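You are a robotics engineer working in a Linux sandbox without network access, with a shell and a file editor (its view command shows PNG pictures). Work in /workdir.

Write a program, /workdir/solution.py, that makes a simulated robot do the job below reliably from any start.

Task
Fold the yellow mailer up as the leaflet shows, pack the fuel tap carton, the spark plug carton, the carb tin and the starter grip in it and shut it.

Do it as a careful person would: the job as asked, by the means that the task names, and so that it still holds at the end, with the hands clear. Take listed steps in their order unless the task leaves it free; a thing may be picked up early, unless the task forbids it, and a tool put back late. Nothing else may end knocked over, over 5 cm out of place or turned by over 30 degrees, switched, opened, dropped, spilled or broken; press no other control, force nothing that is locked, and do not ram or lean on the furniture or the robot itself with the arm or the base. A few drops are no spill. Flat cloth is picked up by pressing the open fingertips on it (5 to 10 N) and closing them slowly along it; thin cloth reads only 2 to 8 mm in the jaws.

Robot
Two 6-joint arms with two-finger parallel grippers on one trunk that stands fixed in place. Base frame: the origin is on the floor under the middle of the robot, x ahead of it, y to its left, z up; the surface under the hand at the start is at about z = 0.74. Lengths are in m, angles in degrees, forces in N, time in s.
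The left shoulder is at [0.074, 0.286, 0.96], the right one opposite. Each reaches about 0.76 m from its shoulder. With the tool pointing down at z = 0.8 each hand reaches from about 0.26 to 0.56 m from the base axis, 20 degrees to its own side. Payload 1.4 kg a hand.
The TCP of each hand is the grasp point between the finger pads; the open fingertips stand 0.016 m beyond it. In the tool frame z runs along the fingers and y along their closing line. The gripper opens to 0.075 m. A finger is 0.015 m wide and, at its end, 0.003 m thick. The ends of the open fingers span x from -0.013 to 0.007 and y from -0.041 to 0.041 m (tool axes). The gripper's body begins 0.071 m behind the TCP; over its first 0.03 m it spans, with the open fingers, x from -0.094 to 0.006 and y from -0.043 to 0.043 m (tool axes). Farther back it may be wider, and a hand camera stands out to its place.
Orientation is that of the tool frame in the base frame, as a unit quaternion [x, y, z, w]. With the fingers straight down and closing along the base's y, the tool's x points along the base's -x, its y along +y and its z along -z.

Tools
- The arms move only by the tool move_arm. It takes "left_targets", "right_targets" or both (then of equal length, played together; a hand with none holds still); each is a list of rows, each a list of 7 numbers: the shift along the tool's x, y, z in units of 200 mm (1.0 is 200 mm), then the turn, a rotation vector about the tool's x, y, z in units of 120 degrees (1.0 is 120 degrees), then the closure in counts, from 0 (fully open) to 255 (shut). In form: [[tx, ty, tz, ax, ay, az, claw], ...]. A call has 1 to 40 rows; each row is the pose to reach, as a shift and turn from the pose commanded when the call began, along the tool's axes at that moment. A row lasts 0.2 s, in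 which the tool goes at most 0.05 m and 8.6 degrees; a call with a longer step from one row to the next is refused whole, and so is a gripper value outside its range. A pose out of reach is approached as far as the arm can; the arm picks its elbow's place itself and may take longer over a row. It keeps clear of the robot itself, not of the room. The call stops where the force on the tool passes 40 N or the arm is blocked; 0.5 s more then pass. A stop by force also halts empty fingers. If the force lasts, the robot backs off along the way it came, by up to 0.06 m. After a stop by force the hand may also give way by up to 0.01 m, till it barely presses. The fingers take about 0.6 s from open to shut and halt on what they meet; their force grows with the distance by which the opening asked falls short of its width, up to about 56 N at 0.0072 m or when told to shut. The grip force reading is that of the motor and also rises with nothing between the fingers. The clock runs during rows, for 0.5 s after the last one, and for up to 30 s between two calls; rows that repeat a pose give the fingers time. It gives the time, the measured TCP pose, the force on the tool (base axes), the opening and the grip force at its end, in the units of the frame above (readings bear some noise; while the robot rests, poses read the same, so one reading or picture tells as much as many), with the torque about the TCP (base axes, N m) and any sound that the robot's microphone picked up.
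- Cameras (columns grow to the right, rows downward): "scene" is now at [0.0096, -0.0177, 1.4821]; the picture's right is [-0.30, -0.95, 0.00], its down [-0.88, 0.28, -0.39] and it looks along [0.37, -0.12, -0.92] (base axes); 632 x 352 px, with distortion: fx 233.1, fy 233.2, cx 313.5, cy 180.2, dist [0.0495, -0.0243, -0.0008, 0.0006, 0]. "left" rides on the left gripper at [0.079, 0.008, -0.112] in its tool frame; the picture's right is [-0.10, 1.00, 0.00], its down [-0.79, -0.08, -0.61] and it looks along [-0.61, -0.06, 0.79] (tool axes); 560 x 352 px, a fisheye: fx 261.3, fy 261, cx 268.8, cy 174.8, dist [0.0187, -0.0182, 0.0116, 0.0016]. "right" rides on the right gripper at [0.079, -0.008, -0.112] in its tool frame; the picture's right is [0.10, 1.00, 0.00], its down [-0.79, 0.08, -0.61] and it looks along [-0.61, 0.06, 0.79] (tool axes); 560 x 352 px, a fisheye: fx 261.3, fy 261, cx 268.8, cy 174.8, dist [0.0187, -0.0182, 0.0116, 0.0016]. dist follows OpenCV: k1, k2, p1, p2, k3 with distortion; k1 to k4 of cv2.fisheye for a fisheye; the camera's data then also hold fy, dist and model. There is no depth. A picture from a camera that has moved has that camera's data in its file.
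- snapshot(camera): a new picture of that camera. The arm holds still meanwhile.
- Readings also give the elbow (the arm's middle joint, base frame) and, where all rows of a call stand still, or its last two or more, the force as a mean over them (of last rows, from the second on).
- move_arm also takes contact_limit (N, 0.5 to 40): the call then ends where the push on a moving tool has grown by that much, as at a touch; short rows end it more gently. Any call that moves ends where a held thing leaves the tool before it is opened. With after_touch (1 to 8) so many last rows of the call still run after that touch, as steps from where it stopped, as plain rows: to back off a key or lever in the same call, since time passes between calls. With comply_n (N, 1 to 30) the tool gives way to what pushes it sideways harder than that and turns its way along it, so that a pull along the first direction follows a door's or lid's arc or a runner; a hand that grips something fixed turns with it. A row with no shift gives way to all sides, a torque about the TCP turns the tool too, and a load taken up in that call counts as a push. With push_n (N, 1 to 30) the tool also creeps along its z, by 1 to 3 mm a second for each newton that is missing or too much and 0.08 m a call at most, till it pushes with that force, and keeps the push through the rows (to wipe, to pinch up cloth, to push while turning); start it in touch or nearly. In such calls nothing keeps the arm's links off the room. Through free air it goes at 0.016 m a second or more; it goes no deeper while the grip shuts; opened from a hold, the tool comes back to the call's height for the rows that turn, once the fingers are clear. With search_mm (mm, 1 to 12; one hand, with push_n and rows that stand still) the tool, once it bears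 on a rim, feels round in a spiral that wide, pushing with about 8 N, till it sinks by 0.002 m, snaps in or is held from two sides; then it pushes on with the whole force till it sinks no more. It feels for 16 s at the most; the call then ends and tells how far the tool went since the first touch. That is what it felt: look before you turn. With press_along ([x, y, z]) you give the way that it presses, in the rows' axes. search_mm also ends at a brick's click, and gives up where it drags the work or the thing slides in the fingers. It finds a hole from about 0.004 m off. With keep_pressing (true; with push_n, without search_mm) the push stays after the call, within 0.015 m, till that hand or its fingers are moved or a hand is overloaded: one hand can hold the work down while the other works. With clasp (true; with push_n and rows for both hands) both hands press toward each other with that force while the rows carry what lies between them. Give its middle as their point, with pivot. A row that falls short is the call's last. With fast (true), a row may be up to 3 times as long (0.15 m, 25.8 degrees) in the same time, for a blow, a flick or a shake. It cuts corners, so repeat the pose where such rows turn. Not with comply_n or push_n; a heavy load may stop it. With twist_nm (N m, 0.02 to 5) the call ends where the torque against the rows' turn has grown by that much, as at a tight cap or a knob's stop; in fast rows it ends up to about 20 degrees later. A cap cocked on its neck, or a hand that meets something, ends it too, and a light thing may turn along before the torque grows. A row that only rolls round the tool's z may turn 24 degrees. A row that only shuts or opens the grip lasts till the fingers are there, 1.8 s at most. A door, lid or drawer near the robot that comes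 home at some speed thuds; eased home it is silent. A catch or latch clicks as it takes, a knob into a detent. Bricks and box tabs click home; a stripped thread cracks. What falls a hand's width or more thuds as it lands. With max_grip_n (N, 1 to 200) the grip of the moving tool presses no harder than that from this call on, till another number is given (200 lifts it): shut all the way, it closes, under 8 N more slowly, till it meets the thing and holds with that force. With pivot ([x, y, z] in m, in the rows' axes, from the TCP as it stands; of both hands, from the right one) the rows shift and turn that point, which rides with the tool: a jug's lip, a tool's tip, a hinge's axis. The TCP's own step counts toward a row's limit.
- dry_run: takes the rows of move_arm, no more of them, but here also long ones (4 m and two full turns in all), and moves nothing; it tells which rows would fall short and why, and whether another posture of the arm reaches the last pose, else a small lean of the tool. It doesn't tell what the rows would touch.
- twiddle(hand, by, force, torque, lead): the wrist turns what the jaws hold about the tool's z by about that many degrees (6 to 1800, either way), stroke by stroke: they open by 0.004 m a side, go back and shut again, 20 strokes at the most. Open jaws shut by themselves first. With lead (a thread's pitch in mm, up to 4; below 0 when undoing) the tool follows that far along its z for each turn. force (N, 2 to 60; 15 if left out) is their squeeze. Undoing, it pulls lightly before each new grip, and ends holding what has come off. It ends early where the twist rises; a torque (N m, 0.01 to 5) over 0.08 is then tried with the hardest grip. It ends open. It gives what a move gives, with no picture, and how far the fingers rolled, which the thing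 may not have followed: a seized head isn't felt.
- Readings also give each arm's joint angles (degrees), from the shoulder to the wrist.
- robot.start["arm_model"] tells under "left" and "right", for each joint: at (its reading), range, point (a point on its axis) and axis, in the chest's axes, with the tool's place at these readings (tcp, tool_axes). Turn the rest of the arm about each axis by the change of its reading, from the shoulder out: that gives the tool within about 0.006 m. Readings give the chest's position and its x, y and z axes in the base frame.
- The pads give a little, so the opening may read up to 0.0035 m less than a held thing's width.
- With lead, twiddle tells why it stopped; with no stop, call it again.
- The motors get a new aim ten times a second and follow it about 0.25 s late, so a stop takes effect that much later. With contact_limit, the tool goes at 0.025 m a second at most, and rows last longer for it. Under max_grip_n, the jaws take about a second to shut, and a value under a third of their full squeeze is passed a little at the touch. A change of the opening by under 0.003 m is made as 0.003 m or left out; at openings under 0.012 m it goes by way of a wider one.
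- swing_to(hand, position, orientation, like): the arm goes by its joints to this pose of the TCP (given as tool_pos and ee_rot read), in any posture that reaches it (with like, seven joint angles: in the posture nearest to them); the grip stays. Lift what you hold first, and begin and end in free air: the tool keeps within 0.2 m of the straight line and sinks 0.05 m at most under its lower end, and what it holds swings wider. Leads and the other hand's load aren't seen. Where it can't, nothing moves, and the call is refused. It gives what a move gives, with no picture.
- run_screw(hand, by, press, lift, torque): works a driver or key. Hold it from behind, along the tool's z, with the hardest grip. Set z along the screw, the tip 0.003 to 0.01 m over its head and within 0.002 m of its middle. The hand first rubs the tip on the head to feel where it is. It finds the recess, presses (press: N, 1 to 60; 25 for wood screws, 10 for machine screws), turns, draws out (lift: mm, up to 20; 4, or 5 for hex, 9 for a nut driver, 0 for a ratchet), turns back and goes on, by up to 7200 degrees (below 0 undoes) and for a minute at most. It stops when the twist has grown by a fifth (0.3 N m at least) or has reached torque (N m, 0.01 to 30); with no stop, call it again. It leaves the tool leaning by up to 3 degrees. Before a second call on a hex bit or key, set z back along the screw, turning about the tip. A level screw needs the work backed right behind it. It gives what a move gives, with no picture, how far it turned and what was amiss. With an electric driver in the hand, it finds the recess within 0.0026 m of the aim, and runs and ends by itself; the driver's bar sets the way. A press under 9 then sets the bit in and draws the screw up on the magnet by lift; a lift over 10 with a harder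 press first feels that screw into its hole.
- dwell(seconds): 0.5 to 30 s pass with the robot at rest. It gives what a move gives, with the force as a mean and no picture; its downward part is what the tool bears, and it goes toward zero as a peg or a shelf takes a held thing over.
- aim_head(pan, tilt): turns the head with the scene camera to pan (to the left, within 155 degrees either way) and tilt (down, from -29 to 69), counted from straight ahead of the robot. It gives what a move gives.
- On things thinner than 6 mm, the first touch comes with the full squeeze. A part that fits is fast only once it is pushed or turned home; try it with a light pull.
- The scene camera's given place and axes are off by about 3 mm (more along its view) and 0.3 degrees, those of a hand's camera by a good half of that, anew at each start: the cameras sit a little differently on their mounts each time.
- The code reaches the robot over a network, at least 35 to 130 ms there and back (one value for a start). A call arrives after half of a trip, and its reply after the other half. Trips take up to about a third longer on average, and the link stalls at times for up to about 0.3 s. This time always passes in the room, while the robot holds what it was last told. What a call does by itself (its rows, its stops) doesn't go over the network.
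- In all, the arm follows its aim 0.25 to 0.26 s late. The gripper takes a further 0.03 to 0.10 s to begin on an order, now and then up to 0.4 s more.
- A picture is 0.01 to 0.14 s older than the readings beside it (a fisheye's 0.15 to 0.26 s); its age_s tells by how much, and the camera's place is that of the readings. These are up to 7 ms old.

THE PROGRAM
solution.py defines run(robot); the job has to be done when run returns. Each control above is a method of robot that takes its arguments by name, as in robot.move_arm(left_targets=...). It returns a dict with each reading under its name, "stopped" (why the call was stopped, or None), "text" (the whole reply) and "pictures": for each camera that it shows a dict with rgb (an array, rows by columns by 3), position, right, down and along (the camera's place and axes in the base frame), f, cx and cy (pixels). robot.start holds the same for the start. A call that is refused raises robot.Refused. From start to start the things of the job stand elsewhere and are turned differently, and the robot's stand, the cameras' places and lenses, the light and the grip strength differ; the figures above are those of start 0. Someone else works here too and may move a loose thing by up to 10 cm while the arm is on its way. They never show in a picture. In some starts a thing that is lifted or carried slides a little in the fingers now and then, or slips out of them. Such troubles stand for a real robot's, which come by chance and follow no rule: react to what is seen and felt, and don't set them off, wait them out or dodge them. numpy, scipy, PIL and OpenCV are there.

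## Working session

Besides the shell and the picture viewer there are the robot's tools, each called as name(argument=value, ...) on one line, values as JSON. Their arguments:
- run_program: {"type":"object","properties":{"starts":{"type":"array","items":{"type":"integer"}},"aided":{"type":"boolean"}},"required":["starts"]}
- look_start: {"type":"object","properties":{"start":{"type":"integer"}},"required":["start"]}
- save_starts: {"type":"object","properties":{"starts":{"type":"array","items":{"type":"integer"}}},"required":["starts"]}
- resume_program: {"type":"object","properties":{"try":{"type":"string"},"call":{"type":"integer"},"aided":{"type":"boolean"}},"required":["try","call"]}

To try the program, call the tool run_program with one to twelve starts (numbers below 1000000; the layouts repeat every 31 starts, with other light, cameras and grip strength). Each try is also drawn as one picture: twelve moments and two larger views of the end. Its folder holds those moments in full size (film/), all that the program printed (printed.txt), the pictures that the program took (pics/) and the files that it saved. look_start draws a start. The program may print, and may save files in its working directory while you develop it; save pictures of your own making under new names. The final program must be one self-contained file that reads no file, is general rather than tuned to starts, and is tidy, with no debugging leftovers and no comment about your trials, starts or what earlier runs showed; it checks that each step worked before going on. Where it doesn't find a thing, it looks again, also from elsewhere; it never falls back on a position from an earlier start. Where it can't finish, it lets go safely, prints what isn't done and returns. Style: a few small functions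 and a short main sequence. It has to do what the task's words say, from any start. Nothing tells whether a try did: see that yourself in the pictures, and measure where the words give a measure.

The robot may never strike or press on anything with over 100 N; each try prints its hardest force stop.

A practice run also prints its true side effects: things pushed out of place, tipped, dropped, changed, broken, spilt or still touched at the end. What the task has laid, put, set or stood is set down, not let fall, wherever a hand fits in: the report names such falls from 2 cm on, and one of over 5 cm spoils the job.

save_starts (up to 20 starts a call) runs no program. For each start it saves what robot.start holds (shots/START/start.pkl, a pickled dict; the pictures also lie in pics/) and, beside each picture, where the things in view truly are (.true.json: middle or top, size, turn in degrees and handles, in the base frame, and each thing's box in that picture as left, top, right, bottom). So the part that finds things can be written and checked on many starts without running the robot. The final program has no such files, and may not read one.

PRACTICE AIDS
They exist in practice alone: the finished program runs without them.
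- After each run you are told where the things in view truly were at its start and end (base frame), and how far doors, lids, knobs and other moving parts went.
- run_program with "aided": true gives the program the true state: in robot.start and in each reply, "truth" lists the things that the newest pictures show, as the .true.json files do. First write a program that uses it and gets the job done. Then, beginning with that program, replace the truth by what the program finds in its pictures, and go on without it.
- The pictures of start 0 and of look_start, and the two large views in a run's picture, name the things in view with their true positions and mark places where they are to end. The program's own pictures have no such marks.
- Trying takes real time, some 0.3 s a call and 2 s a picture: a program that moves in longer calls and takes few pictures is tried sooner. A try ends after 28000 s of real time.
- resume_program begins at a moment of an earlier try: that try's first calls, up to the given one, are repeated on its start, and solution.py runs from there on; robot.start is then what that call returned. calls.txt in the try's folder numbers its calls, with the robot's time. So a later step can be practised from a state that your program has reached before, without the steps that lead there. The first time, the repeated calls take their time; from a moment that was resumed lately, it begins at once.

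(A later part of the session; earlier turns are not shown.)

run_program(starts=[21], aided=true)

```text
start 21: the program ran to its end; ended at 10 s after 12 calls; force stops 0; side effects: none; picture: runs/003_start21/film.png
truly, at the start (base frame, m): yellow mailer middle [0.403, -0.139, 0.741], turned -80.0 degrees; fuel tap carton middle [0.324, -0.492, 0.751], turned 114.0 degrees; yellow mailer inside top [0.407, -0.138, 0.743], turned -80.0 degrees; spark plug carton middle [0.497, 0.282, 0.751], turned -159.0 degrees; carb tin middle [0.407, -0.448, 0.749], turned -174.0 degrees; starter grip middle [0.604, 0.124, 0.749], turned 77.0 degrees; yellow mailer right front ear middle [0.331, -0.288, 0.741], turned to -0.0 degrees (shut 90.0, open 0.0); yellow mailer front wall middle [0.307, -0.156, 0.741], turned to 0.0 degrees (shut 90.0, open 0.0); yellow mailer right outer wall middle [0.427, -0.277, 0.741], turned to 0.0 degrees (shut 90.0, open 0.0); yellow mailer right wall top middle [0.434, -0.311, 0.741], turned to 0.0 degrees (shut 90.0, open 0.0); yellow mailer right inner wall middle [0.439, -0.345, 0.741], turned to 0.0 degrees (shut 90.0, open 0.0); yellow mailer right back ear middle [0.522, -0.255, 0.741], turned to 0.0 degrees (shut 90.0, open 0.0); yellow mailer left front ear middle [0.285, -0.023, 0.741], turned to -0.0 degrees (shut 90.0, open 0.0); yellow mailer back wall middle [0.5, -0.122, 0.741], turned to -0.0 degrees (shut 90.0, open 0.0); yellow mailer left outer wall middle [0.379, -0.001, 0.741], turned to 0.0 degrees (shut 90.0, open 0.0); yellow mailer left wall top middle [0.373, 0.033, 0.741], turned to 0.0 degrees (shut 90.0, open 0.0)
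truly, at the end (base frame, m): yellow mailer middle [0.403, -0.139, 0.741], turned -80.0 degrees; fuel tap carton middle [0.324, -0.492, 0.751], turned 114.0 degrees; yellow mailer inside top [0.407, -0.138, 0.743], turned -80.0 degrees; spark plug carton middle [0.497, 0.282, 0.751], turned -159.0 degrees; carb tin middle [0.407, -0.448, 0.749], turned -174.0 degrees; starter grip middle [0.604, 0.124, 0.749], turned 77.0 degrees; yellow mailer right outer wall middle [0.427, -0.277, 0.741], turned to 0.0 degrees (shut 90.0, open 0.0); yellow mailer right wall top middle [0.434, -0.311, 0.741], turned to 0.0 degrees (shut 90.0, open 0.0); yellow mailer right front ear middle [0.331, -0.288, 0.741], turned to -0.0 degrees (shut 90.0, open 0.0); yellow mailer right inner wall middle [0.439, -0.345, 0.741], turned to 0.0 degrees (shut 90.0, open 0.0); yellow mailer right back ear middle [0.522, -0.255, 0.741], turned to 0.0 degrees (shut 90.0, open 0.0); yellow mailer front wall middle [0.307, -0.156, 0.741], turned to 0.0 degrees (shut 90.0, open 0.0); yellow mailer back wall middle [0.5, -0.122, 0.741], turned to -0.0 degrees (shut 90.0, open 0.0); yellow mailer right lid wing middle [0.617, -0.224, 0.741], turned to 0.0 degrees (shut 90.0, open 0.0); yellow mailer lid middle [0.595, -0.105, 0.741], turned to -0.0 degrees (shut 90.0, open 0.0); yellow mailer left outer wall middle [0.379, -0.001, 0.741], turned to 0.0 degrees (shut 90.0, open 0.0)
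truly, parts that move: yellow mailer right front ear turns from 90 (shut) to 0 (open) degrees: -0 at the start, -0 to -0 on the way, -0 at the end; yellow mailer front wall turns from 90 (shut) to 0 (open) degrees: 0 at the start, 0 to 0 on the way, 0 at the end; yellow mailer right outer wall turns from 90 (shut) to 0 (open) degrees: 0 at the start, 0 to 0 on the way, 0 at the end; yellow mailer right wall top turns from 90 (shut) to 0 (open) degrees: 0 at the start, 0 to 0 on the way, 0 at the end; yellow mailer right inner wall turns from 90 (shut) to 0 (open) degrees: 0 at the start, 0 to 0 on the way, 0 at the end; yellow mailer right back ear turns from 90 (shut) to 0 (open) degrees: 0 at the start, 0 to 0 on the way, 0 at the end; yellow mailer left front ear turns from 90 (shut) to 0 (open) degrees: -0 at the start, -0 to -0 on the way, -0 at the end; yellow mailer back wall turns from 90 (shut) to 0 (open) degrees: -0 at the start, -0 to -0 on the way, -0 at the end
, 1.4, 0.0, 103.7, 74.9, 90.5, -32.0]
left_elbow: [0.083, 0.314, 1.2241]
right_tool_pos: [0.3375, -0.2587, 0.9782]
right_ee_rot: [-0.102, 0.99, -0.017, -0.096]
right_force: [-1.7, 0.4, -0.5]
right_moment: [-0.01, 0.02, -0.01]
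right_grip_width: 0.075
right_gripper_force: 0.0
right_joint angles: [9.5, 21.8, 0.0, 81.9, 87.5, 91.2, -2.1]
right_elbow: [0.1761, -0.28, 1.2051]
right hand out of reach, approached as far as the arm can: row 6 (row 6: joint 4 at its end (1 is at the shoulder); short by 0.006 m and 1.0 degrees)
right joints allow a turn about the tool's z of: [120.0, -120.0]
chest position: [0.0001, -0.0, 0.96]
chest axes: [[1.0, 0.0, 0.0], [0.0, 1.0, 0.0], [0.0, 0.0, 1.0]]
head pan, tilt: [-6.7, 59.2]
['stopped', 'text', 'time', 'left_tool_pos', 'left_ee_rot', 'left_force', 'left_moment', 'left_grip_width', 'left_gripper_force', 'left_joint angles', 'left_elbow', 'right_tool_pos', 'right_ee_rot', 'right_force', 'right_moment', 'right_grip_width', 'right_gripper_force', 'right_joint angles', 'right_elbow', 'right hand out of reach, approached as far as the arm can', "right joints allow a turn about the tool's z of", 'chest position', 'chest axes', 'head pan, tilt', 'truth', 'pictures'] []
go right [0.45, -0.12, 0.85] [-0.171  0.97  -0.03  -0.171]
time: 10.1
left_tool_pos: [0.2503, 0.4501, 0.9777]
left_ee_rot: [-0.004, 1.0, 0.003, -0.003]
left_force: [1.3, 1.2, 0.5]
left_moment: [-0.01, 0.0, 0.01]
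left_grip_width: 0.075
left_gripper_force: 0.1
left_joint angles: [-32.4, 1.4, 0.0, 103.7, 74.9, 90.5, -32.0]
left_elbow: [0.083, 0.314, 1.2241]
right_tool_pos: [0.4017, -0.2603, 0.8592]
right_ee_rot: [-0.101, 0.99, -0.015, -0.098]
right_force: [-3.2, -0.4, -0.1]
right_moment: [0.02, 0.06, 0.01]
right_grip_width: 0.0
right_gripper_force: 40.1
right_joint angles: [7.8, 40.8, 0.0, 79.9, 70.5, 91.3, -3.8]
right_elbow: [0.2511, -0.274, 1.1601]
right joints allow a turn about the tool's z of: [120.0, -110.0]
chest position: [0.0001, -0.0, 0.96]
chest axes: [[1.0, 0.0, 0.0], [0.0, 1.0, 0.0], [0.0, 0.0, 1.0]]
head pan, tilt: [-6.7, 59.2]
['stopped', 'text', 'time', 'left_tool_pos', 'left_ee_rot', 'left_force', 'left_moment', 'left_grip_width', 'left_gripper_force', 'left_joint angles', 'left_elbow', 'right_tool_pos', 'right_ee_rot', 'right_force', 'right_moment', 'right_grip_width', 'right_gripper_force', 'right_joint angles', 'right_elbow', "right joints allow a turn about the tool's z of", 'chest position', 'chest axes', 'head pan, tilt', 'truth', 'pictures'] []
```

```bash
cd /workdir; ls -R runs | head -50; cat runs/003_start21/calls.txt; grep -v '^\[{' runs/003_start21/printed.txt | grep -E 'go |right_tool|right_ee|reach|joint ang' | cut -c1-220
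```

```text
runs:
003_start21

runs/003_start21:
calls.txt
film
film.png
pics
printed.txt
solution.py

runs/003_start21/film:
00_0s.png
01_0s.png
02_7s.png
03_7s.png
04_7s.png
05_7s.png
06_7s.png
07_10s.png
08_10s.png
09_10s.png
10_10s.png
11_10s.png

runs/003_start21/pics:
000_left.json
000_left.png
000_right.json
000_right.png
000_scene.json
000_scene.png
003_right.json
003_right.png
005_right.json
005_right.png
008_scene.json
008_scene.png
010_right.json
010_right.png
012_right.json
012_right.png
013_scene.json
013_scene.png
1 1.4 s move_arm
2 3.0 s move_arm
3 3.1 s snapshot
4 4.3 s move_arm
5 4.4 s snapshot
6 6.6 s move_arm
7 6.7 s snapshot
8 8.6 s move_arm
9 8.7 s snapshot
10 10.1 s move_arm
11 10.2 s snapshot
12 10.3 s snapshot
go left [0.25, 0.45, 0.98] [0. 1. 0. 0.]
left_joint angles: [-32.4, 1.4, 0.0, 103.7, 74.9, 90.5, -32.0]
right_tool_pos: [0.2859, -0.2714, 0.9515]
right_ee_rot: [0.001, 1.0, 0.002, -0.002]
right_joint angles: [5.9, 0.4, 0.0, 110.7, 69.0, 89.8, 6.0]
['stopped', 'text', 'time', 'left_tool_pos', 'left_ee_rot', 'left_force', 'left_moment', 'left_grip_width', 'left_gripper_force', 'left_joint angles', 'left_elbow', 'right_tool_pos', 'right_ee_rot', 'right_force', 'right
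go right [0.45, -0.33, 0.9] [ 0.084  0.962 -0.023  0.258]
left_joint angles: [-32.4, 1.5, 0.0, 103.7, 74.9, 90.5, -32.0]
right_tool_pos: [0.4517, -0.3305, 0.9001]
right_ee_rot: [0.083, 0.962, -0.022, 0.26]
right_joint angles: [-3.8, 11.8, 0.0, 112.5, 25.6, 93.0, 5.2]
['stopped', 'text', 'time', 'left_tool_pos', 'left_ee_rot', 'left_force', 'left_moment', 'left_grip_width', 'left_gripper_force', 'left_joint angles', 'left_elbow', 'right_tool_pos', 'right_ee_rot', 'right_force', 'right
go right [0.52, -0.36, 0.85] [ 0.124  0.946 -0.039  0.298]
left_joint angles: [-32.4, 1.5, 0.0, 103.7, 74.9, 90.5, -32.0]
right_tool_pos: [0.5169, -0.3586, 0.8484]
right_ee_rot: [0.121, 0.946, -0.038, 0.297]
right_joint angles: [-6.3, 27.1, 0.0, 106.1, 12.2, 94.7, 6.9]
['stopped', 'text', 'time', 'left_tool_pos', 'left_ee_rot', 'left_force', 'left_moment', 'left_grip_width', 'left_gripper_force', 'left_joint angles', 'left_elbow', 'right_tool_pos', 'right_ee_rot', 'right_force', 'right
go right [0.25, -0.45, 0.98] [0. 1. 0. 0.]
left_joint angles: [-32.4, 1.5, 0.0, 103.7, 74.9, 90.5, -32.0]
right_tool_pos: [0.2503, -0.448, 0.9787]
right_ee_rot: [0.0, 1.0, 0.001, -0.001]
right_joint angles: [-32.3, 1.2, 0.0, 103.7, 75.3, 89.9, -32.3]
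['stopped', 'text', 'time', 'left_tool_pos', 'left_ee_rot', 'left_force', 'left_moment', 'left_grip_width', 'left_gripper_force', 'left_joint angles', 'left_elbow', 'right_tool_pos', 'right_ee_rot', 'right_force', 'right
go right [0.4, -0.12, 0.98] [-0.171  0.97  -0.03  -0.171]
left_joint angles: [-32.4, 1.4, 0.0, 103.7, 74.9, 90.5, -32.0]
right_tool_pos: [0.3375, -0.2587, 0.9782]
right_ee_rot: [-0.102, 0.99, -0.017, -0.096]
right_joint angles: [9.5, 21.8, 0.0, 81.9, 87.5, 91.2, -2.1]
right hand out of reach, approached as far as the arm can: row 6 (row 6: joint 4 at its end (1 is at the shoulder); short by 0.006 m and 1.0 degrees)
['stopped', 'text', 'time', 'left_tool_pos', 'left_ee_rot', 'left_force', 'left_moment', 'left_grip_width', 'left_gripper_force', 'left_joint angles', 'left_elbow', 'right_tool_pos', 'right_ee_rot', 'right_force', 'right
go right [0.45, -0.12, 0.85] [-0.171  0.97  -0.03  -0.171]
left_joint angles: [-32.4, 1.4, 0.0, 103.7, 74.9, 90.5, -32.0]
right_tool_pos: [0.4017, -0.2603, 0.8592]
right_ee_rot: [-0.101, 0.99, -0.015, -0.098]
right_joint angles: [7.8, 40.8, 0.0, 79.9, 70.5, 91.3, -3.8]
['stopped', 'text', 'time', 'left_tool_pos', 'left_ee_rot', 'left_force', 'left_moment', 'left_grip_width', 'left_gripper_force', 'left_joint angles', 'left_elbow', 'right_tool_pos', 'right_ee_rot', 'right_force', 'right
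```

View /workdir/runs/003_start21/film.png

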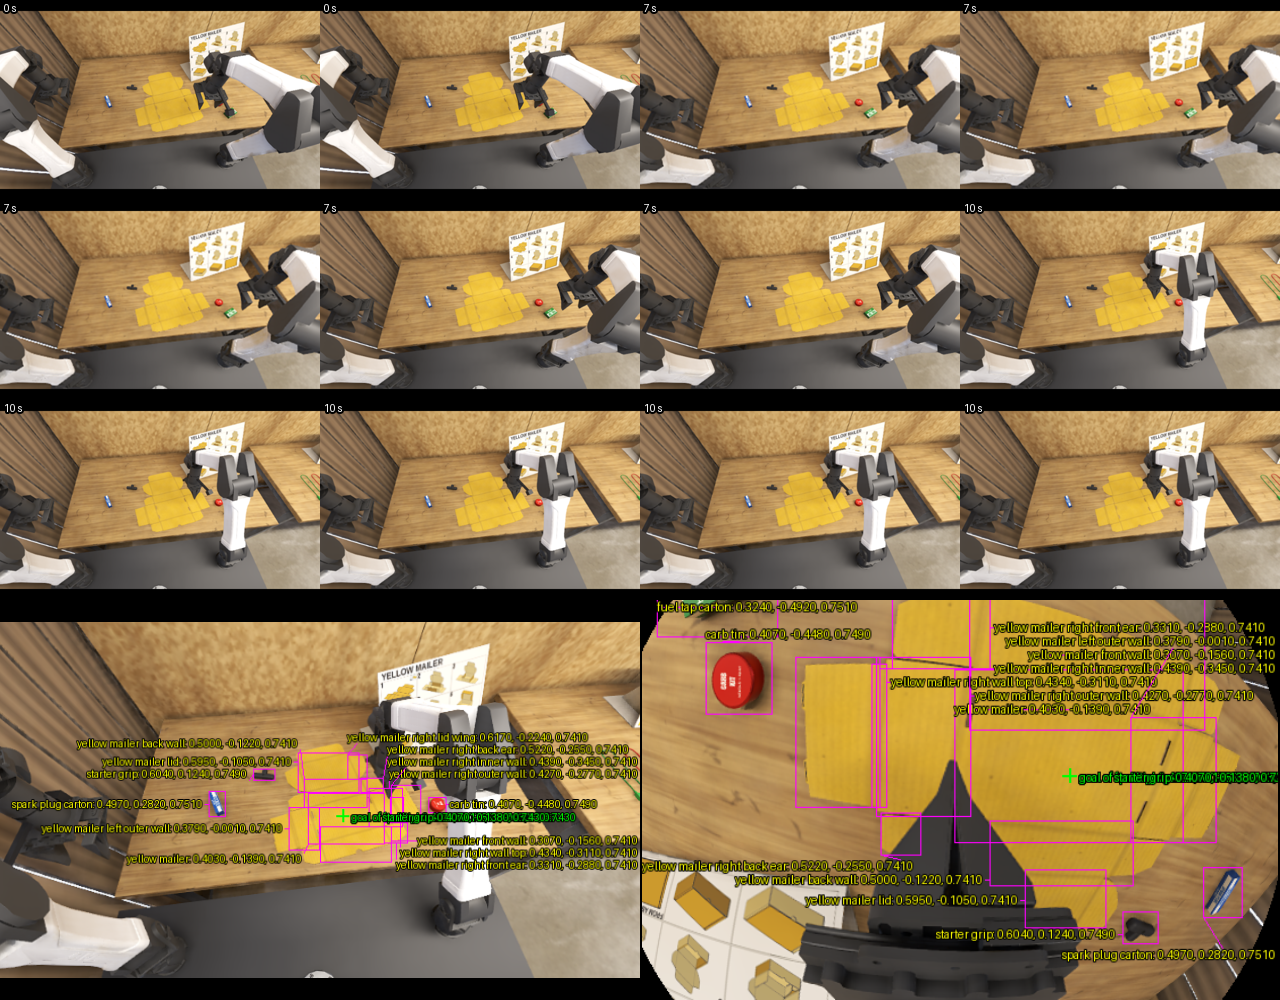

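```bash
cd /workdir; python3 - <<'E'
import cv2, numpy as np
a=[cv2.imread(f'runs/003_start21/pics/{n}.png')[::-1,::-1] for n in ['003_right','005_right','010_right','012_right']]
cv2.imwrite('v/a.png',cv2.resize(np.vstack([np.hstack(a[:2]),np.hstack(a[2:])]),None,fx=1.5,fy=1.5,interpolation=cv2.INTER_CUBIC))
E
grep '^\[{' runs/003_start21/printed.txt | tail -1 | python3 -c "
import json,sys
for t in json.load(sys.stdin): t.pop('box',0); print(t)"
```

```text
{'name': 'yellow mailer', 'centre': [0.403, -0.139, 0.741], 'size': [0.216, 0.133, 0.003], 'yaw': -80.0, 'tilt': 0, 'foot_top_z': [0.74, 0.743]}
{'name': 'fuel tap carton', 'centre': [0.324, -0.492, 0.751], 'size': [0.066, 0.042, 0.022], 'yaw': 114.0, 'tilt': 0, 'foot_top_z': [0.74, 0.762]}
{'name': 'yellow mailer inside', 'top': [0.407, -0.138, 0.743], 'size': [0.172, 0.106], 'yaw': -80.0}
{'name': 'spark plug carton', 'centre': [0.497, 0.282, 0.751], 'size': [0.088, 0.024, 0.022], 'yaw': -159.0, 'tilt': 0, 'foot_top_z': [0.74, 0.762]}
{'name': 'carb tin', 'centre': [0.407, -0.448, 0.749], 'size': [0.049, 0.049, 0.019], 'yaw': -174.0, 'tilt': 0, 'foot_top_z': [0.74, 0.759]}
{'name': 'starter grip', 'centre': [0.604, 0.124, 0.749], 'size': [0.076, 0.04, 0.019], 'yaw': 77.0, 'tilt': 0, 'foot_top_z': [0.74, 0.759]}
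{'name': 'yellow mailer right front ear', 'centre': [0.331, -0.288, 0.741], 'handles': [[0.339, -0.312, 0.741]], 'moves': 'turns', 'axis': [-0.98, -0.17, 0.0], 'pivot': [0.324, -0.259, 0.741], 'now': -0.0, 'shut_open': [90.0, 0.0]}
{'name': 'yellow mailer right inner wall', 'centre': [0.439, -0.345, 0.741], 'handles': [[0.443, -0.368, 0.741]], 'moves': 'turns', 'axis': [-0.98, -0.17, 0.0], 'pivot': [0.434, -0.314, 0.741], 'now': 0.0, 'shut_open': [90.0, 0.0]}
{'name': 'yellow mailer right wall top', 'centre': [0.434, -0.311, 0.741], 'moves': 'turns', 'axis': [-0.98, -0.17, 0.0], 'pivot': [0.433, -0.307, 0.741], 'now': 0.0, 'shut_open': [90.0, 0.0]}
{'name': 'yellow mailer right outer wall', 'centre': [0.427, -0.277, 0.741], 'moves': 'turns', 'axis': [-0.98, -0.17, 0.0], 'pivot': [0.422, -0.245, 0.741], 'now': 0.0, 'shut_open': [90.0, 0.0]}
{'name': 'yellow mailer front wall', 'centre': [0.307, -0.156, 0.741], 'moves': 'turns', 'axis': [-0.17, 0.98, 0.0], 'pivot': [0.338, -0.15, 0.741], 'now': 0.0, 'shut_open': [90.0, 0.0]}
{'name': 'yellow mailer right back ear', 'centre': [0.522, -0.255, 0.741], 'handles': [[0.522, -0.28, 0.741]], 'moves': 'turns', 'axis': [-0.98, -0.17, 0.0], 'pivot': [0.519, -0.225, 0.741], 'now': 0.0, 'shut_open': [90.0, 0.0]}
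```

View /workdir/v/a.png

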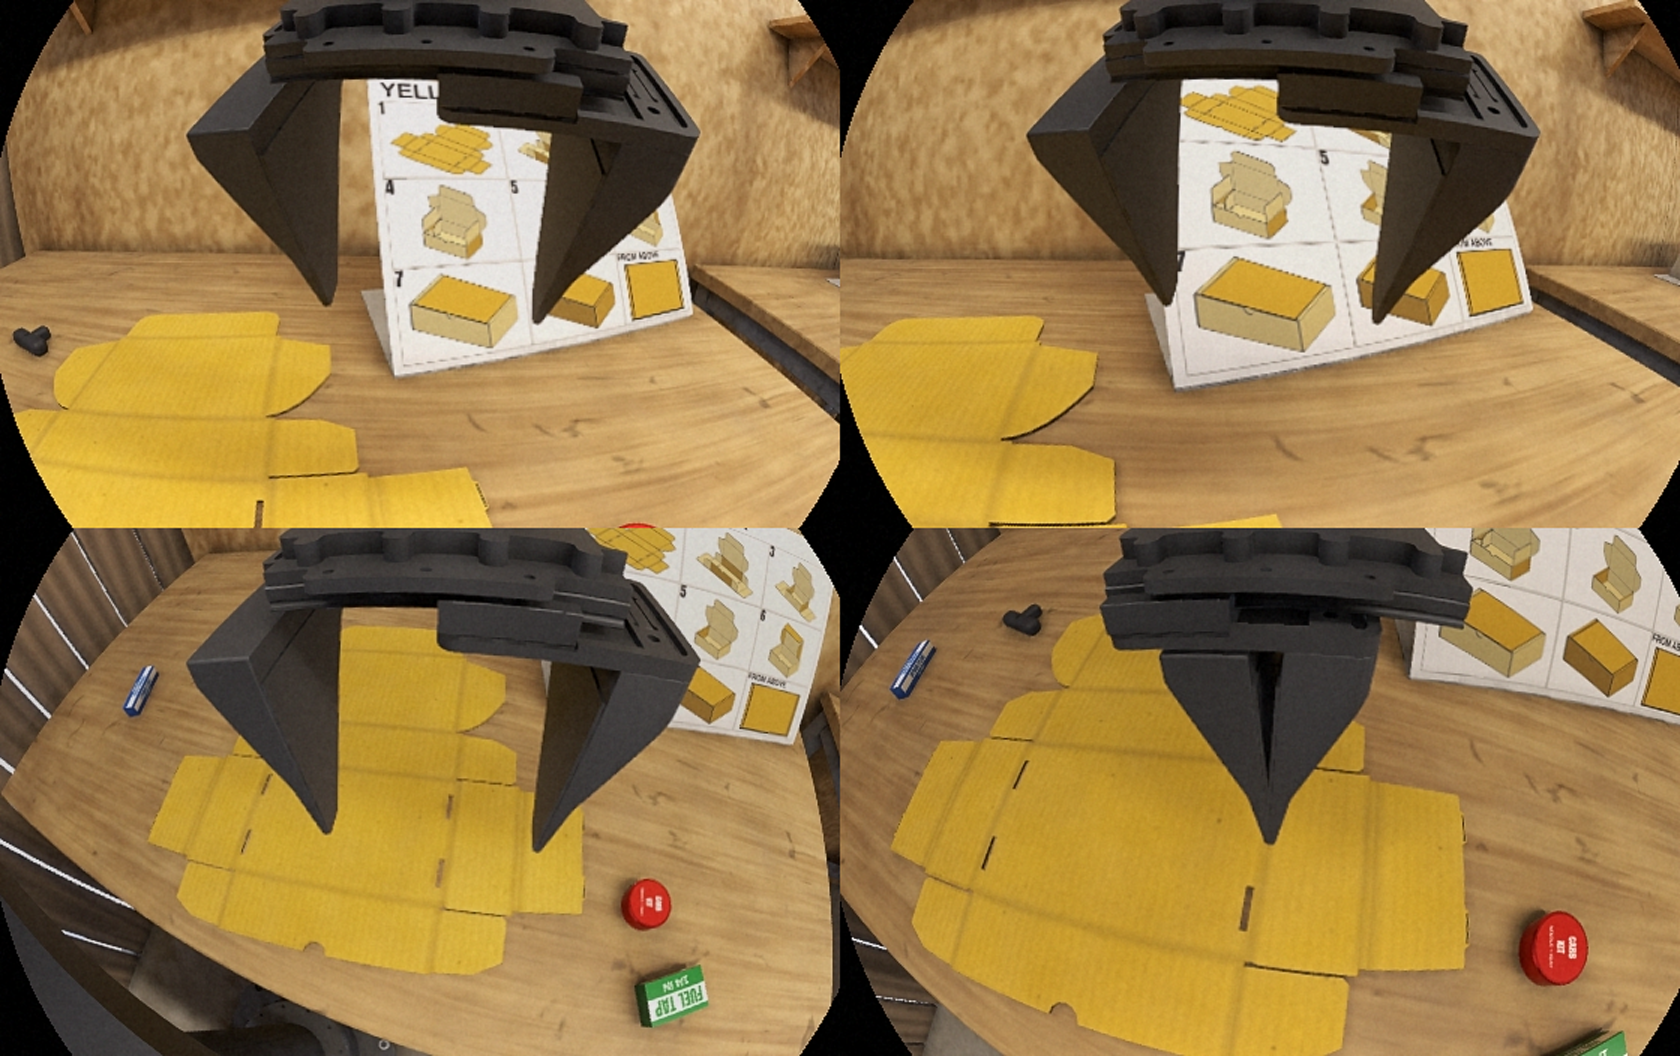

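```bash
cd /workdir; cat > kin.py <<'E'
import numpy as np
from scipy.spatial.transform import Rotation as Rot
def rod(a,t):
    K=np.array([[0,-a[2],a[1]],[a[2],0,-a[0]],[-a[1],a[0],0]])
    return np.eye(3)+np.sin(t)*K+(1-np.cos(t))*K@K
class Kin:
    IDX=[0,1,3,4,5,6]
    def __init__(s,start,h):
        m=start['arm_model'][h]; I=s.IDX
        s.at=np.array(m['at'])[I]; s.rng=np.array(m['range'])[I]
        s.pt=np.array(m['point'])[I]+start['chest position']; s.ax=np.array(m['axis'])[I]
        s.ax/=np.linalg.norm(s.ax,axis=1)[:,None]
        s.tcp=np.array(m['tcp'])+start['chest position']; s.R=Rot.from_matrix(np.array(m['tool_axes']).T).as_matrix()
    def fk(s,q):
        R=np.eye(3); t=np.zeros(3); P=[];A=[];T=[]
        for i in range(6):
            P.append(R@s.pt[i]+t); A.append(R@s.ax[i])
            Ri=rod(s.ax[i],np.radians(q[i]-s.at[i])); t=t+R@(s.pt[i]-Ri@s.pt[i]); R=R@Ri
            T.append((R,t))
        s.T=T
        return R@s.tcp+t,R@s.R,np.array(P),np.array(A)
    def ik(s,p,R,q=None):
        q=np.array(s.at if q is None else q,float)
        for _ in range(60):
            p0,R0,P,A=s.fk(q)
            e=np.r_[p-p0,0.2*Rot.from_matrix(R@R0.T).as_rotvec()]
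            if np.linalg.norm(e)<1e-4: break
            J=np.vstack([np.cross(A,p0-P).T,0.2*A.T])
            dq=np.degrees(J.T@np.linalg.solve(J@J.T+1e-4*np.eye(6),e))
            dq*=min(1,25/np.abs(dq).max())
            q=np.clip(q+dq,s.rng[:,0],s.rng[:,1])
        return q,np.linalg.norm(e)
def down(yaw=0,pitch=0,roll=0):
    return (Rot.from_euler('z',yaw,degrees=True)*Rot.from_euler('y',-pitch,degrees=True)*Rot.from_quat([0,1,0,0])*Rot.from_euler('z',roll,degrees=True)).as_matrix()
E
python3 - <<'E'
import pickle
from kin import *
np.set_printoptions(precision=3,suppress=True,linewidth=150)
s=pickle.load(open('shots/0/start.pkl','rb'))
k=Kin(s,'right')
print(k.fk([-3.8,11.8,112.5,25.6,93,5.2])[0], k.fk([7.8,40.8,79.9,70.5,91.3,-3.8])[0])
p,R,P,A=k.fk([0,0,90,0,90,0]); print(p,R,P,A,sep='\n')
for s_ in range(31):
    s=pickle.load(open(f'shots/{s_}/start.pkl','rb'))
    print(s_,s['chest position'],s['left_tool_pos'],s['right_tool_pos'],s['head pan, tilt'],s['pictures']['scene']['position'],s['pictures']['scene']['f'],s['pictures']['left']['f'], s['pictures']['left']['rgb'].shape[:2],s['pictures']['scene']['rgb'].shape[:2]) if s_%3==0 else 0
E
python3 -c "
import json
for s in range(31):
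  print([t['foot_top_z'][0] for t in json.load(open(f'/workdir/shots/{s}/pics/000_scene.true.json'))['things'] if t['name']=='yellow mailer'],end='')"
```

```text
[ 0.452 -0.331  0.9  ] [ 0.402 -0.26   0.859]
[ 0.565 -0.3    1.24 ]
[[ 0.  0.  1.]
 [-0.  1. -0.]
 [-1. -0.  0.]]
[[ 0.06  -0.3    0.919]
 [ 0.08  -0.3    0.96 ]
 [ 0.08  -0.3    1.224]
 [ 0.325 -0.3    1.284]
 [ 0.399 -0.3    1.324]
 [ 0.434 -0.3    1.284]]
[[ 0.  0.  1.]
 [ 0.  1.  0.]
 [ 0.  1. -0.]
 [ 0.  1. -0.]
 [ 0. -0. -1.]
 [ 1. -0.  0.]]
0 [-0.0001, 0.0, 0.9601] [0.2666, 0.0538, 0.9518] [0.3095, -0.2453, 0.9515] [-17.7, 66.9] [ 0.01  -0.018  1.482] 233.1 261.3 (352, 560) (352, 632)
3 [-0.0001, 0.0, 0.96] [0.3176, 0.1017, 0.952] [0.3242, -0.5275, 0.9514] [-0.3, 68.8] [ 0.01 -0.    1.48] 283.3 261.3 (352, 560) (352, 632)
6 [0.0001, 0.0, 0.9599] [0.3466, 0.188, 0.9508] [0.2666, -0.0555, 0.9518] [11.6, 54.7] [0.025 0.015 1.496] 237.9 261.3 (352, 560) (352, 632)
9 [-0.0, 0.0, 0.9599] [0.2974, 0.1516, 1.0153] [0.3131, -0.1135, 0.977] [8.2, 63.2] [0.016 0.009 1.486] 235.9 261.3 (352, 560) (352, 632)
12 [-0.0001, 0.0, 0.9601] [0.3154, 0.1079, 0.9521] [0.3044, -0.1353, 1.0094] [-6.6, 59.7] [ 0.021 -0.008  1.49 ] 232.4 261.3 (352, 560) (352, 632)
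15 [0.0, 0.0002, 0.9601] [0.3371, 0.2056, 0.9517] [0.2711, -0.4571, 0.9502] [5.6, 68.8] [0.01  0.005 1.48 ] 238.8 261.3 (352, 560) (352, 632)
18 [0.0, -0.0002, 0.9601] [0.3518, 0.1748, 0.951] [0.3242, -0.0801, 0.9511] [-6.3, 54.4] [ 0.026 -0.008  1.496] 235.9 261.3 (352, 560) (352, 632)
21 [0.0001, -0.0, 0.96] [0.3836, 0.4352, 0.9476] [0.2859, -0.2713, 0.9515] [-6.7, 59.2] [ 0.021 -0.008  1.49 ] 251.9 261.3 (352, 560) (352, 632)
24 [0.0001, 0.0002, 0.9602] [0.2714, 0.0344, 0.9519] [0.3725, -0.2732, 0.9512] [-20.5, 65.6] [ 0.01  -0.021  1.483] 254.6 261.3 (352, 560) (352, 632)
27 [0.0, 0.0001, 0.9599] [0.2897, 0.5663, 0.9531] [0.2666, -0.0534, 0.9519] [5.1, 60.3] [0.02  0.006 1.489] 254.0 261.3 (352, 560) (352, 632)
30 [0.0001, -0.0001, 0.9601] [0.3567, 0.1675, 0.9511] [0.2603, -0.08, 1.0126] [-5.3, 57.2] [ 0.024 -0.006  1.493] 229.6 261.3 (352, 560) (352, 632)
[0.74][0.74][0.74][0.74][0.74][0.74][0.74][0.74][0.74][0.74][0.74][0.74][0.74][0.74][0.74][0.74][0.74][0.74][0.74][0.74][0.74][0.74][0.74][0.74][0.74][0.74][0.74][0.74][0.74][0.74][0.74]
```

```bash
cd /workdir; cat > lib0.py <<'E'
import json
def pose(r,h): return np.array(r[h+'_tool_pos']), Rot.from_quat(r[h+'_ee_rot']).as_matrix()
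class B:
    def __init__(s,robot):
        s.robot=robot; s.r=robot.start
        s.cmd={h:pose(s.r,h) for h in ('left','right')}; s.claw={'left':0,'right':0}
    def go(s,h,p,R=None,claw=None,step=0.04,quiet=False,**kw):
        p0,R0=s.cmd[h]; R=R0 if R is None else R
        if claw is not None: s.claw[h]=claw
        d=R0.T@(np.array(p)-p0); w=Rot.from_matrix(R0.T@R).as_rotvec(degrees=True)
        n=int(max(np.linalg.norm(d)/step,np.linalg.norm(w)/7))+1
        rows=[[*(d*k/n/0.2),*(w*k/n/120),s.claw[h]] for k in range(1,n+1)]
        r=s.r=s.robot.move_arm(**{h+'_targets':[[float(a) for a in x] for x in rows]},**kw)
        s.cmd[h]=(np.array(p),R)
        if r['stopped'] or 'out of reach' in r['text']:
            s.cmd[h]=pose(r,h); print('STOP',r['stopped'],[l for l in r['text'].split('\n') if 'reach' in l])
        if not quiet: print('go',h,np.round(p,4),'->',r[h+'_tool_pos'],'F',r[h+'_force'],'w',r[h+'_grip_width'],'q',r[h+'_joint angles'])
        return r
E
cat > m.py <<'E'
def run(robot):
    b=B(robot)
    b.go('right',[0.45,-0.33,1.0],down(-15,55),255)
    robot.snapshot(camera='right')
    for p,y,pt in [([0.57,-0.36,1.05],-15,55),([0.60,-0.44,1.04],-15,55),([0.60,-0.44,0.96],-15,55),([0.58,-0.34,0.95],-15,55),([0.60,-0.33,1.03],-15,60)]:
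        b.go('right',p,down(y,pt)); robot.snapshot(camera='right')
    b.go('right',[0.45,-0.33,1.0],down(-15,55))
    b.go('right',[0.3,-0.4,0.97],down(0,10))
    for p in [[0.35,0.1,0.97],[0.5,0.0,0.97],[0.55,-0.05,0.95]]:
        b.go('left',p,down(-20,5),255); r=robot.snapshot(camera='left'); print(json.dumps(r['truth']))
E
cat kin.py lib0.py m.py > solution.py
```

```text
(no output)
```

run_program(starts=[21], aided=true)

```text
start 21: the program ran to its end; ended at 18 s after 20 calls; force stops 0; side effects: none; picture: runs/004_start21/film.png
truly, at the start (base frame, m): yellow mailer middle [0.403, -0.139, 0.741], turned -80.0 degrees; fuel tap carton middle [0.324, -0.492, 0.751], turned 114.0 degrees; yellow mailer inside top [0.407, -0.138, 0.743], turned -80.0 degrees; spark plug carton middle [0.497, 0.282, 0.751], turned -159.0 degrees; carb tin middle [0.407, -0.448, 0.749], turned -174.0 degrees; starter grip middle [0.604, 0.124, 0.749], turned 77.0 degrees; yellow mailer right front ear middle [0.331, -0.288, 0.741], turned to -0.0 degrees (shut 90.0, open 0.0); yellow mailer front wall middle [0.307, -0.156, 0.741], turned to 0.0 degrees (shut 90.0, open 0.0); yellow mailer right outer wall middle [0.427, -0.277, 0.741], turned to 0.0 degrees (shut 90.0, open 0.0); yellow mailer right wall top middle [0.434, -0.311, 0.741], turned to 0.0 degrees (shut 90.0, open 0.0); yellow mailer right inner wall middle [0.439, -0.345, 0.741], turned to 0.0 degrees (shut 90.0, open 0.0); yellow mailer right back ear middle [0.522, -0.255, 0.741], turned to 0.0 degrees (shut 90.0, open 0.0); yellow mailer left front ear middle [0.285, -0.023, 0.741], turned to -0.0 degrees (shut 90.0, open 0.0); yellow mailer back wall middle [0.5, -0.122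, 0.741], turned to -0.0 degrees (shut 90.0, open 0.0); yellow mailer left outer wall middle [0.379, -0.001, 0.741], turned to 0.0 degrees (shut 90.0, open 0.0); yellow mailer left wall top middle [0.373, 0.033, 0.741], turned to 0.0 degrees (shut 90.0, open 0.0)
truly, at the end (base frame, m): yellow mailer middle [0.403, -0.139, 0.741], turned -80.0 degrees; fuel tap carton middle [0.324, -0.492, 0.751], turned 114.0 degrees; yellow mailer inside top [0.407, -0.138, 0.743], turned -80.0 degrees; spark plug carton middle [0.497, 0.282, 0.751], turned -159.0 degrees; carb tin middle [0.407, -0.448, 0.749], turned -174.0 degrees; starter grip middle [0.604, 0.124, 0.749], turned 77.0 degrees; yellow mailer left wall top middle [0.373, 0.033, 0.741], turned to 0.0 degrees (shut 90.0, open 0.0); yellow mailer left inner wall middle [0.367, 0.067, 0.741], turned to 0.0 degrees (shut 90.0, open 0.0); yellow mailer left outer wall middle [0.379, -0.001, 0.741], turned to 0.0 degrees (shut 90.0, open 0.0); yellow mailer left back ear middle [0.475, 0.011, 0.741], turned to 0.0 degrees (shut 90.0, open 0.0); yellow mailer right front ear middle [0.331, -0.288, 0.741], turned to -0.0 degrees (shut 90.0, open 0.0); yellow mailer left front ear middle [0.285, -0.023, 0.741], turned to -0.0 degrees (shut 90.0, open 0.0); yellow mailer right inner wall middle [0.439, -0.345, 0.741], turned to 0.0 degrees (shut 90.0, open 0.0); yellow mailer left lid wing middle [0.575, 0.014, 0.741], turned to 0.0 degrees (shut 90.0, open 0.0); yellow mailer right wall top middle [0.434, -0.311, 0.741], turned to 0.0 degrees (shut 90.0, open 0.0); yellow mailer right outer wall middle [0.427, -0.277, 0.741], turned to 0.0 degrees (shut 90.0, open 0.0)
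truly, parts that move: yellow mailer right front ear turns from 90 (shut) to 0 (open) degrees: -0 at the start, -0 to -0 on the way, -0 at the end; yellow mailer front wall turns from 90 (shut) to 0 (open) degrees: 0 at the start, 0 to 0 on the way, 0 at the end; yellow mailer right outer wall turns from 90 (shut) to 0 (open) degrees: 0 at the start, 0 to 0 on the way, 0 at the end; yellow mailer right wall top turns from 90 (shut) to 0 (open) degrees: 0 at the start, 0 to 0 on the way, 0 at the end; yellow mailer right inner wall turns from 90 (shut) to 0 (open) degrees: 0 at the start, 0 to 0 on the way, 0 at the end; yellow mailer right back ear turns from 90 (shut) to 0 (open) degrees: 0 at the start, 0 to 0 on the way, 0 at the end; yellow mailer left front ear turns from 90 (shut) to 0 (open) degrees: -0 at the start, -0 to -0 on the way, -0 at the end; yellow mailer back wall turns from 90 (shut) to 0 (open) degrees: -0 at the start, -0 to -0 on the way, -0 at the end
, 0.024, 0.022], "yaw": -159.0, "tilt": 0, "foot_top_z": [0.74, 0.762]}, {"name": "carb tin", "centre": [0.407, -0.448, 0.749], "size": [0.049, 0.049, 0.019], "yaw": -174.0, "tilt": 0, "foot_top_z": [0.74, 0.759]}, {"name": "starter grip", "centre": [0.604, 0.124, 0.749], "size": [0.076, 0.04, 0.019], "yaw": 77.0, "tilt": 0, "foot_top_z": [0.74, 0.759]}, {"name": "yellow mailer left wall top", "centre": [0.373, 0.033, 0.741], "moves": "turns", "axis": [0.98, 0.17, 0.0], "pivot": [0.374, 0.03, 0.741], "now": 0.0, "shut_open": [90.0, 0.0]}, {"name": "yellow mailer left inner wall", "centre": [0.367, 0.067, 0.741], "handles": [[0.363, 0.09, 0.741]], "moves": "turns", "axis": [0.98, 0.17, 0.0], "pivot": [0.372, 0.037, 0.741], "now": 0.0, "shut_open": [90.0, 0.0]}, {"name": "yellow mailer left outer wall",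 "centre": [0.379, -0.001, 0.741], "moves": "turns", "axis": [0.98, 0.17, 0.0], "pivot": [0.384, -0.032, 0.741], "now": 0.0, "shut_open": [90.0, 0.0]}, {"name": "yellow mailer left back ear", "centre": [0.475, 0.011, 0.741], "handles": [[0.467, 0.034, 0.741]], "moves": "turns", "axis": [0.98, 0.17, 0.0], "pivot": [0.482, -0.018, 0.741], "now": 0.0, "shut_open": [90.0, 0.0]}, {"name": "yellow mailer right front ear", "centre": [0.331, -0.288, 0.741], "handles": [[0.339, -0.312, 0.741]], "moves": "turns", "axis": [-0.98, -0.17, 0.0], "pivot": [0.324, -0.259, 0.741], "now": -0.0, "shut_open": [90.0, 0.0]}, {"name": "yellow mailer left front ear", "centre": [0.285, -0.023, 0.741], "handles": [[0.284, 0.002, 0.741]], "moves": "turns", "axis": [0.98, 0.17, 0.0], "pivot": [0.288, -0.053, 0.741], "now": -0.0, "shut_open": [90.0, 0.0]}, {"name": "yellow mailer right inner wall", "centre": [0.439, -0.345, 0.741], "handles": [[0.443, -0.368, 0.741]], "moves": "turns", "axis": [-0.98, -0.17, 0.0], "pivot": [0.434, -0.314, 0.741], "now": 0.0, "shut_open": [90.0, 0.0]}, {"name": "yellow mailer left lid wing", "centre": [0.575, 0.014, 0.741], "handles": [[0.586, 0.038, 0.741]], "moves": "turns", "axis": [0.98, 0.17, 0.0], "pivot": [0.576, -0.01, 0.741], "now": 0.0, "shut_open": [90.0, 0.0]}, {"name": "yellow mailer right wall top", "centre": [0.434, -0.311, 0.741], "moves": "turns", "axis": [-0.98, -0.17, 0.0], "pivot": [0.433, -0.307, 0.741], "now": 0.0, "shut_open": [90.0, 0.0]}, {"name": "yellow mailer right outer wall", "centre": [0.427, -0.277, 0.741], "moves": "turns", "axis": [-0.98, -0.17, 0.0], "pivot": [0.422, -0.245, 0.741], "now": 0.0, "shut_open": [90.0, 0.0]}]
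```

```bash
cd /workdir; ls runs/004_start21/pics | grep png | tr '\n' ' '; python3 - <<'E'
import cv2, numpy as np, glob
f=sorted(glob.glob('runs/004_start21/pics/*right.png'))[1:]
a=[cv2.imread(n)[::-1,::-1] for n in f]
cv2.imwrite('v/a.png',cv2.resize(np.vstack([np.hstack(a[:3]),np.hstack(a[3:6])]),None,fx=1.15,fy=1.15,interpolation=cv2.INTER_CUBIC))
E
```

```text
000_left.png 000_right.png 000_scene.png 002_right.png 004_right.png 007_right.png 009_right.png 011_right.png 013_right.png 018_left.png 021_left.png 023_left.png 
```

View /workdir/v/a.png

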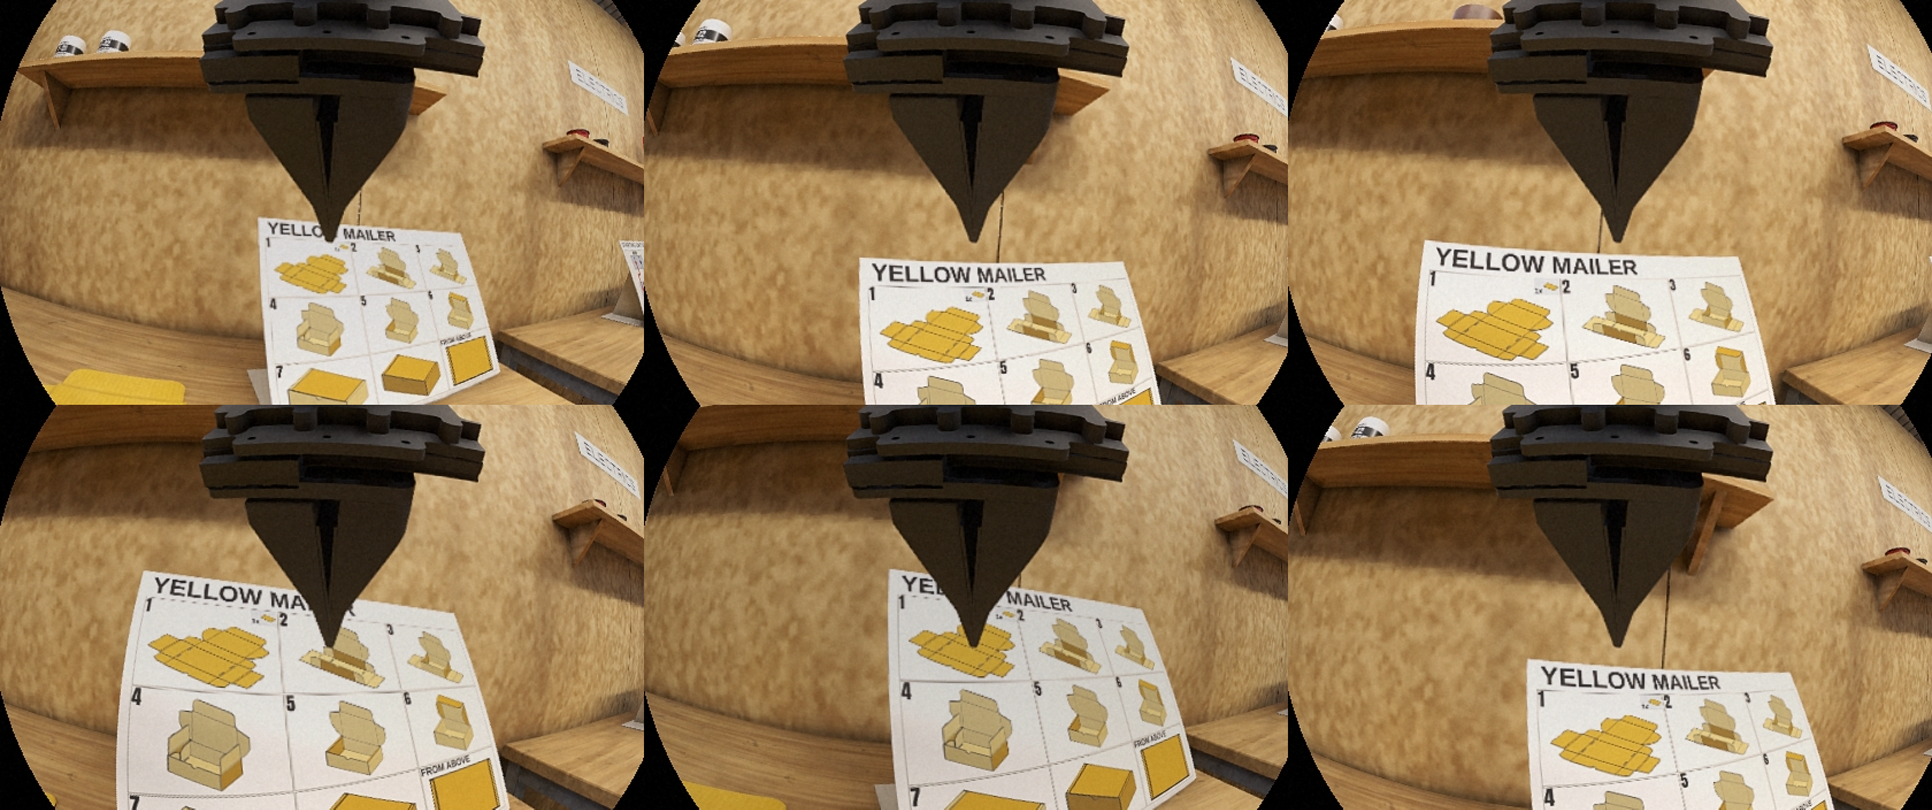

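```bash
cd /workdir; python3 - <<'E'
import cv2, numpy as np, glob
a=cv2.imread('runs/004_start21/pics/007_right.png')[::-1,::-1][225:320,110:420]
b=cv2.imread('runs/004_start21/pics/009_right.png')[::-1,::-1][235:345,110:420]
cv2.imwrite('v/a.png',cv2.resize(np.vstack([a,b]),None,fx=5,fy=5,interpolation=cv2.INTER_CUBIC))
E
```

```text
(no output)
```

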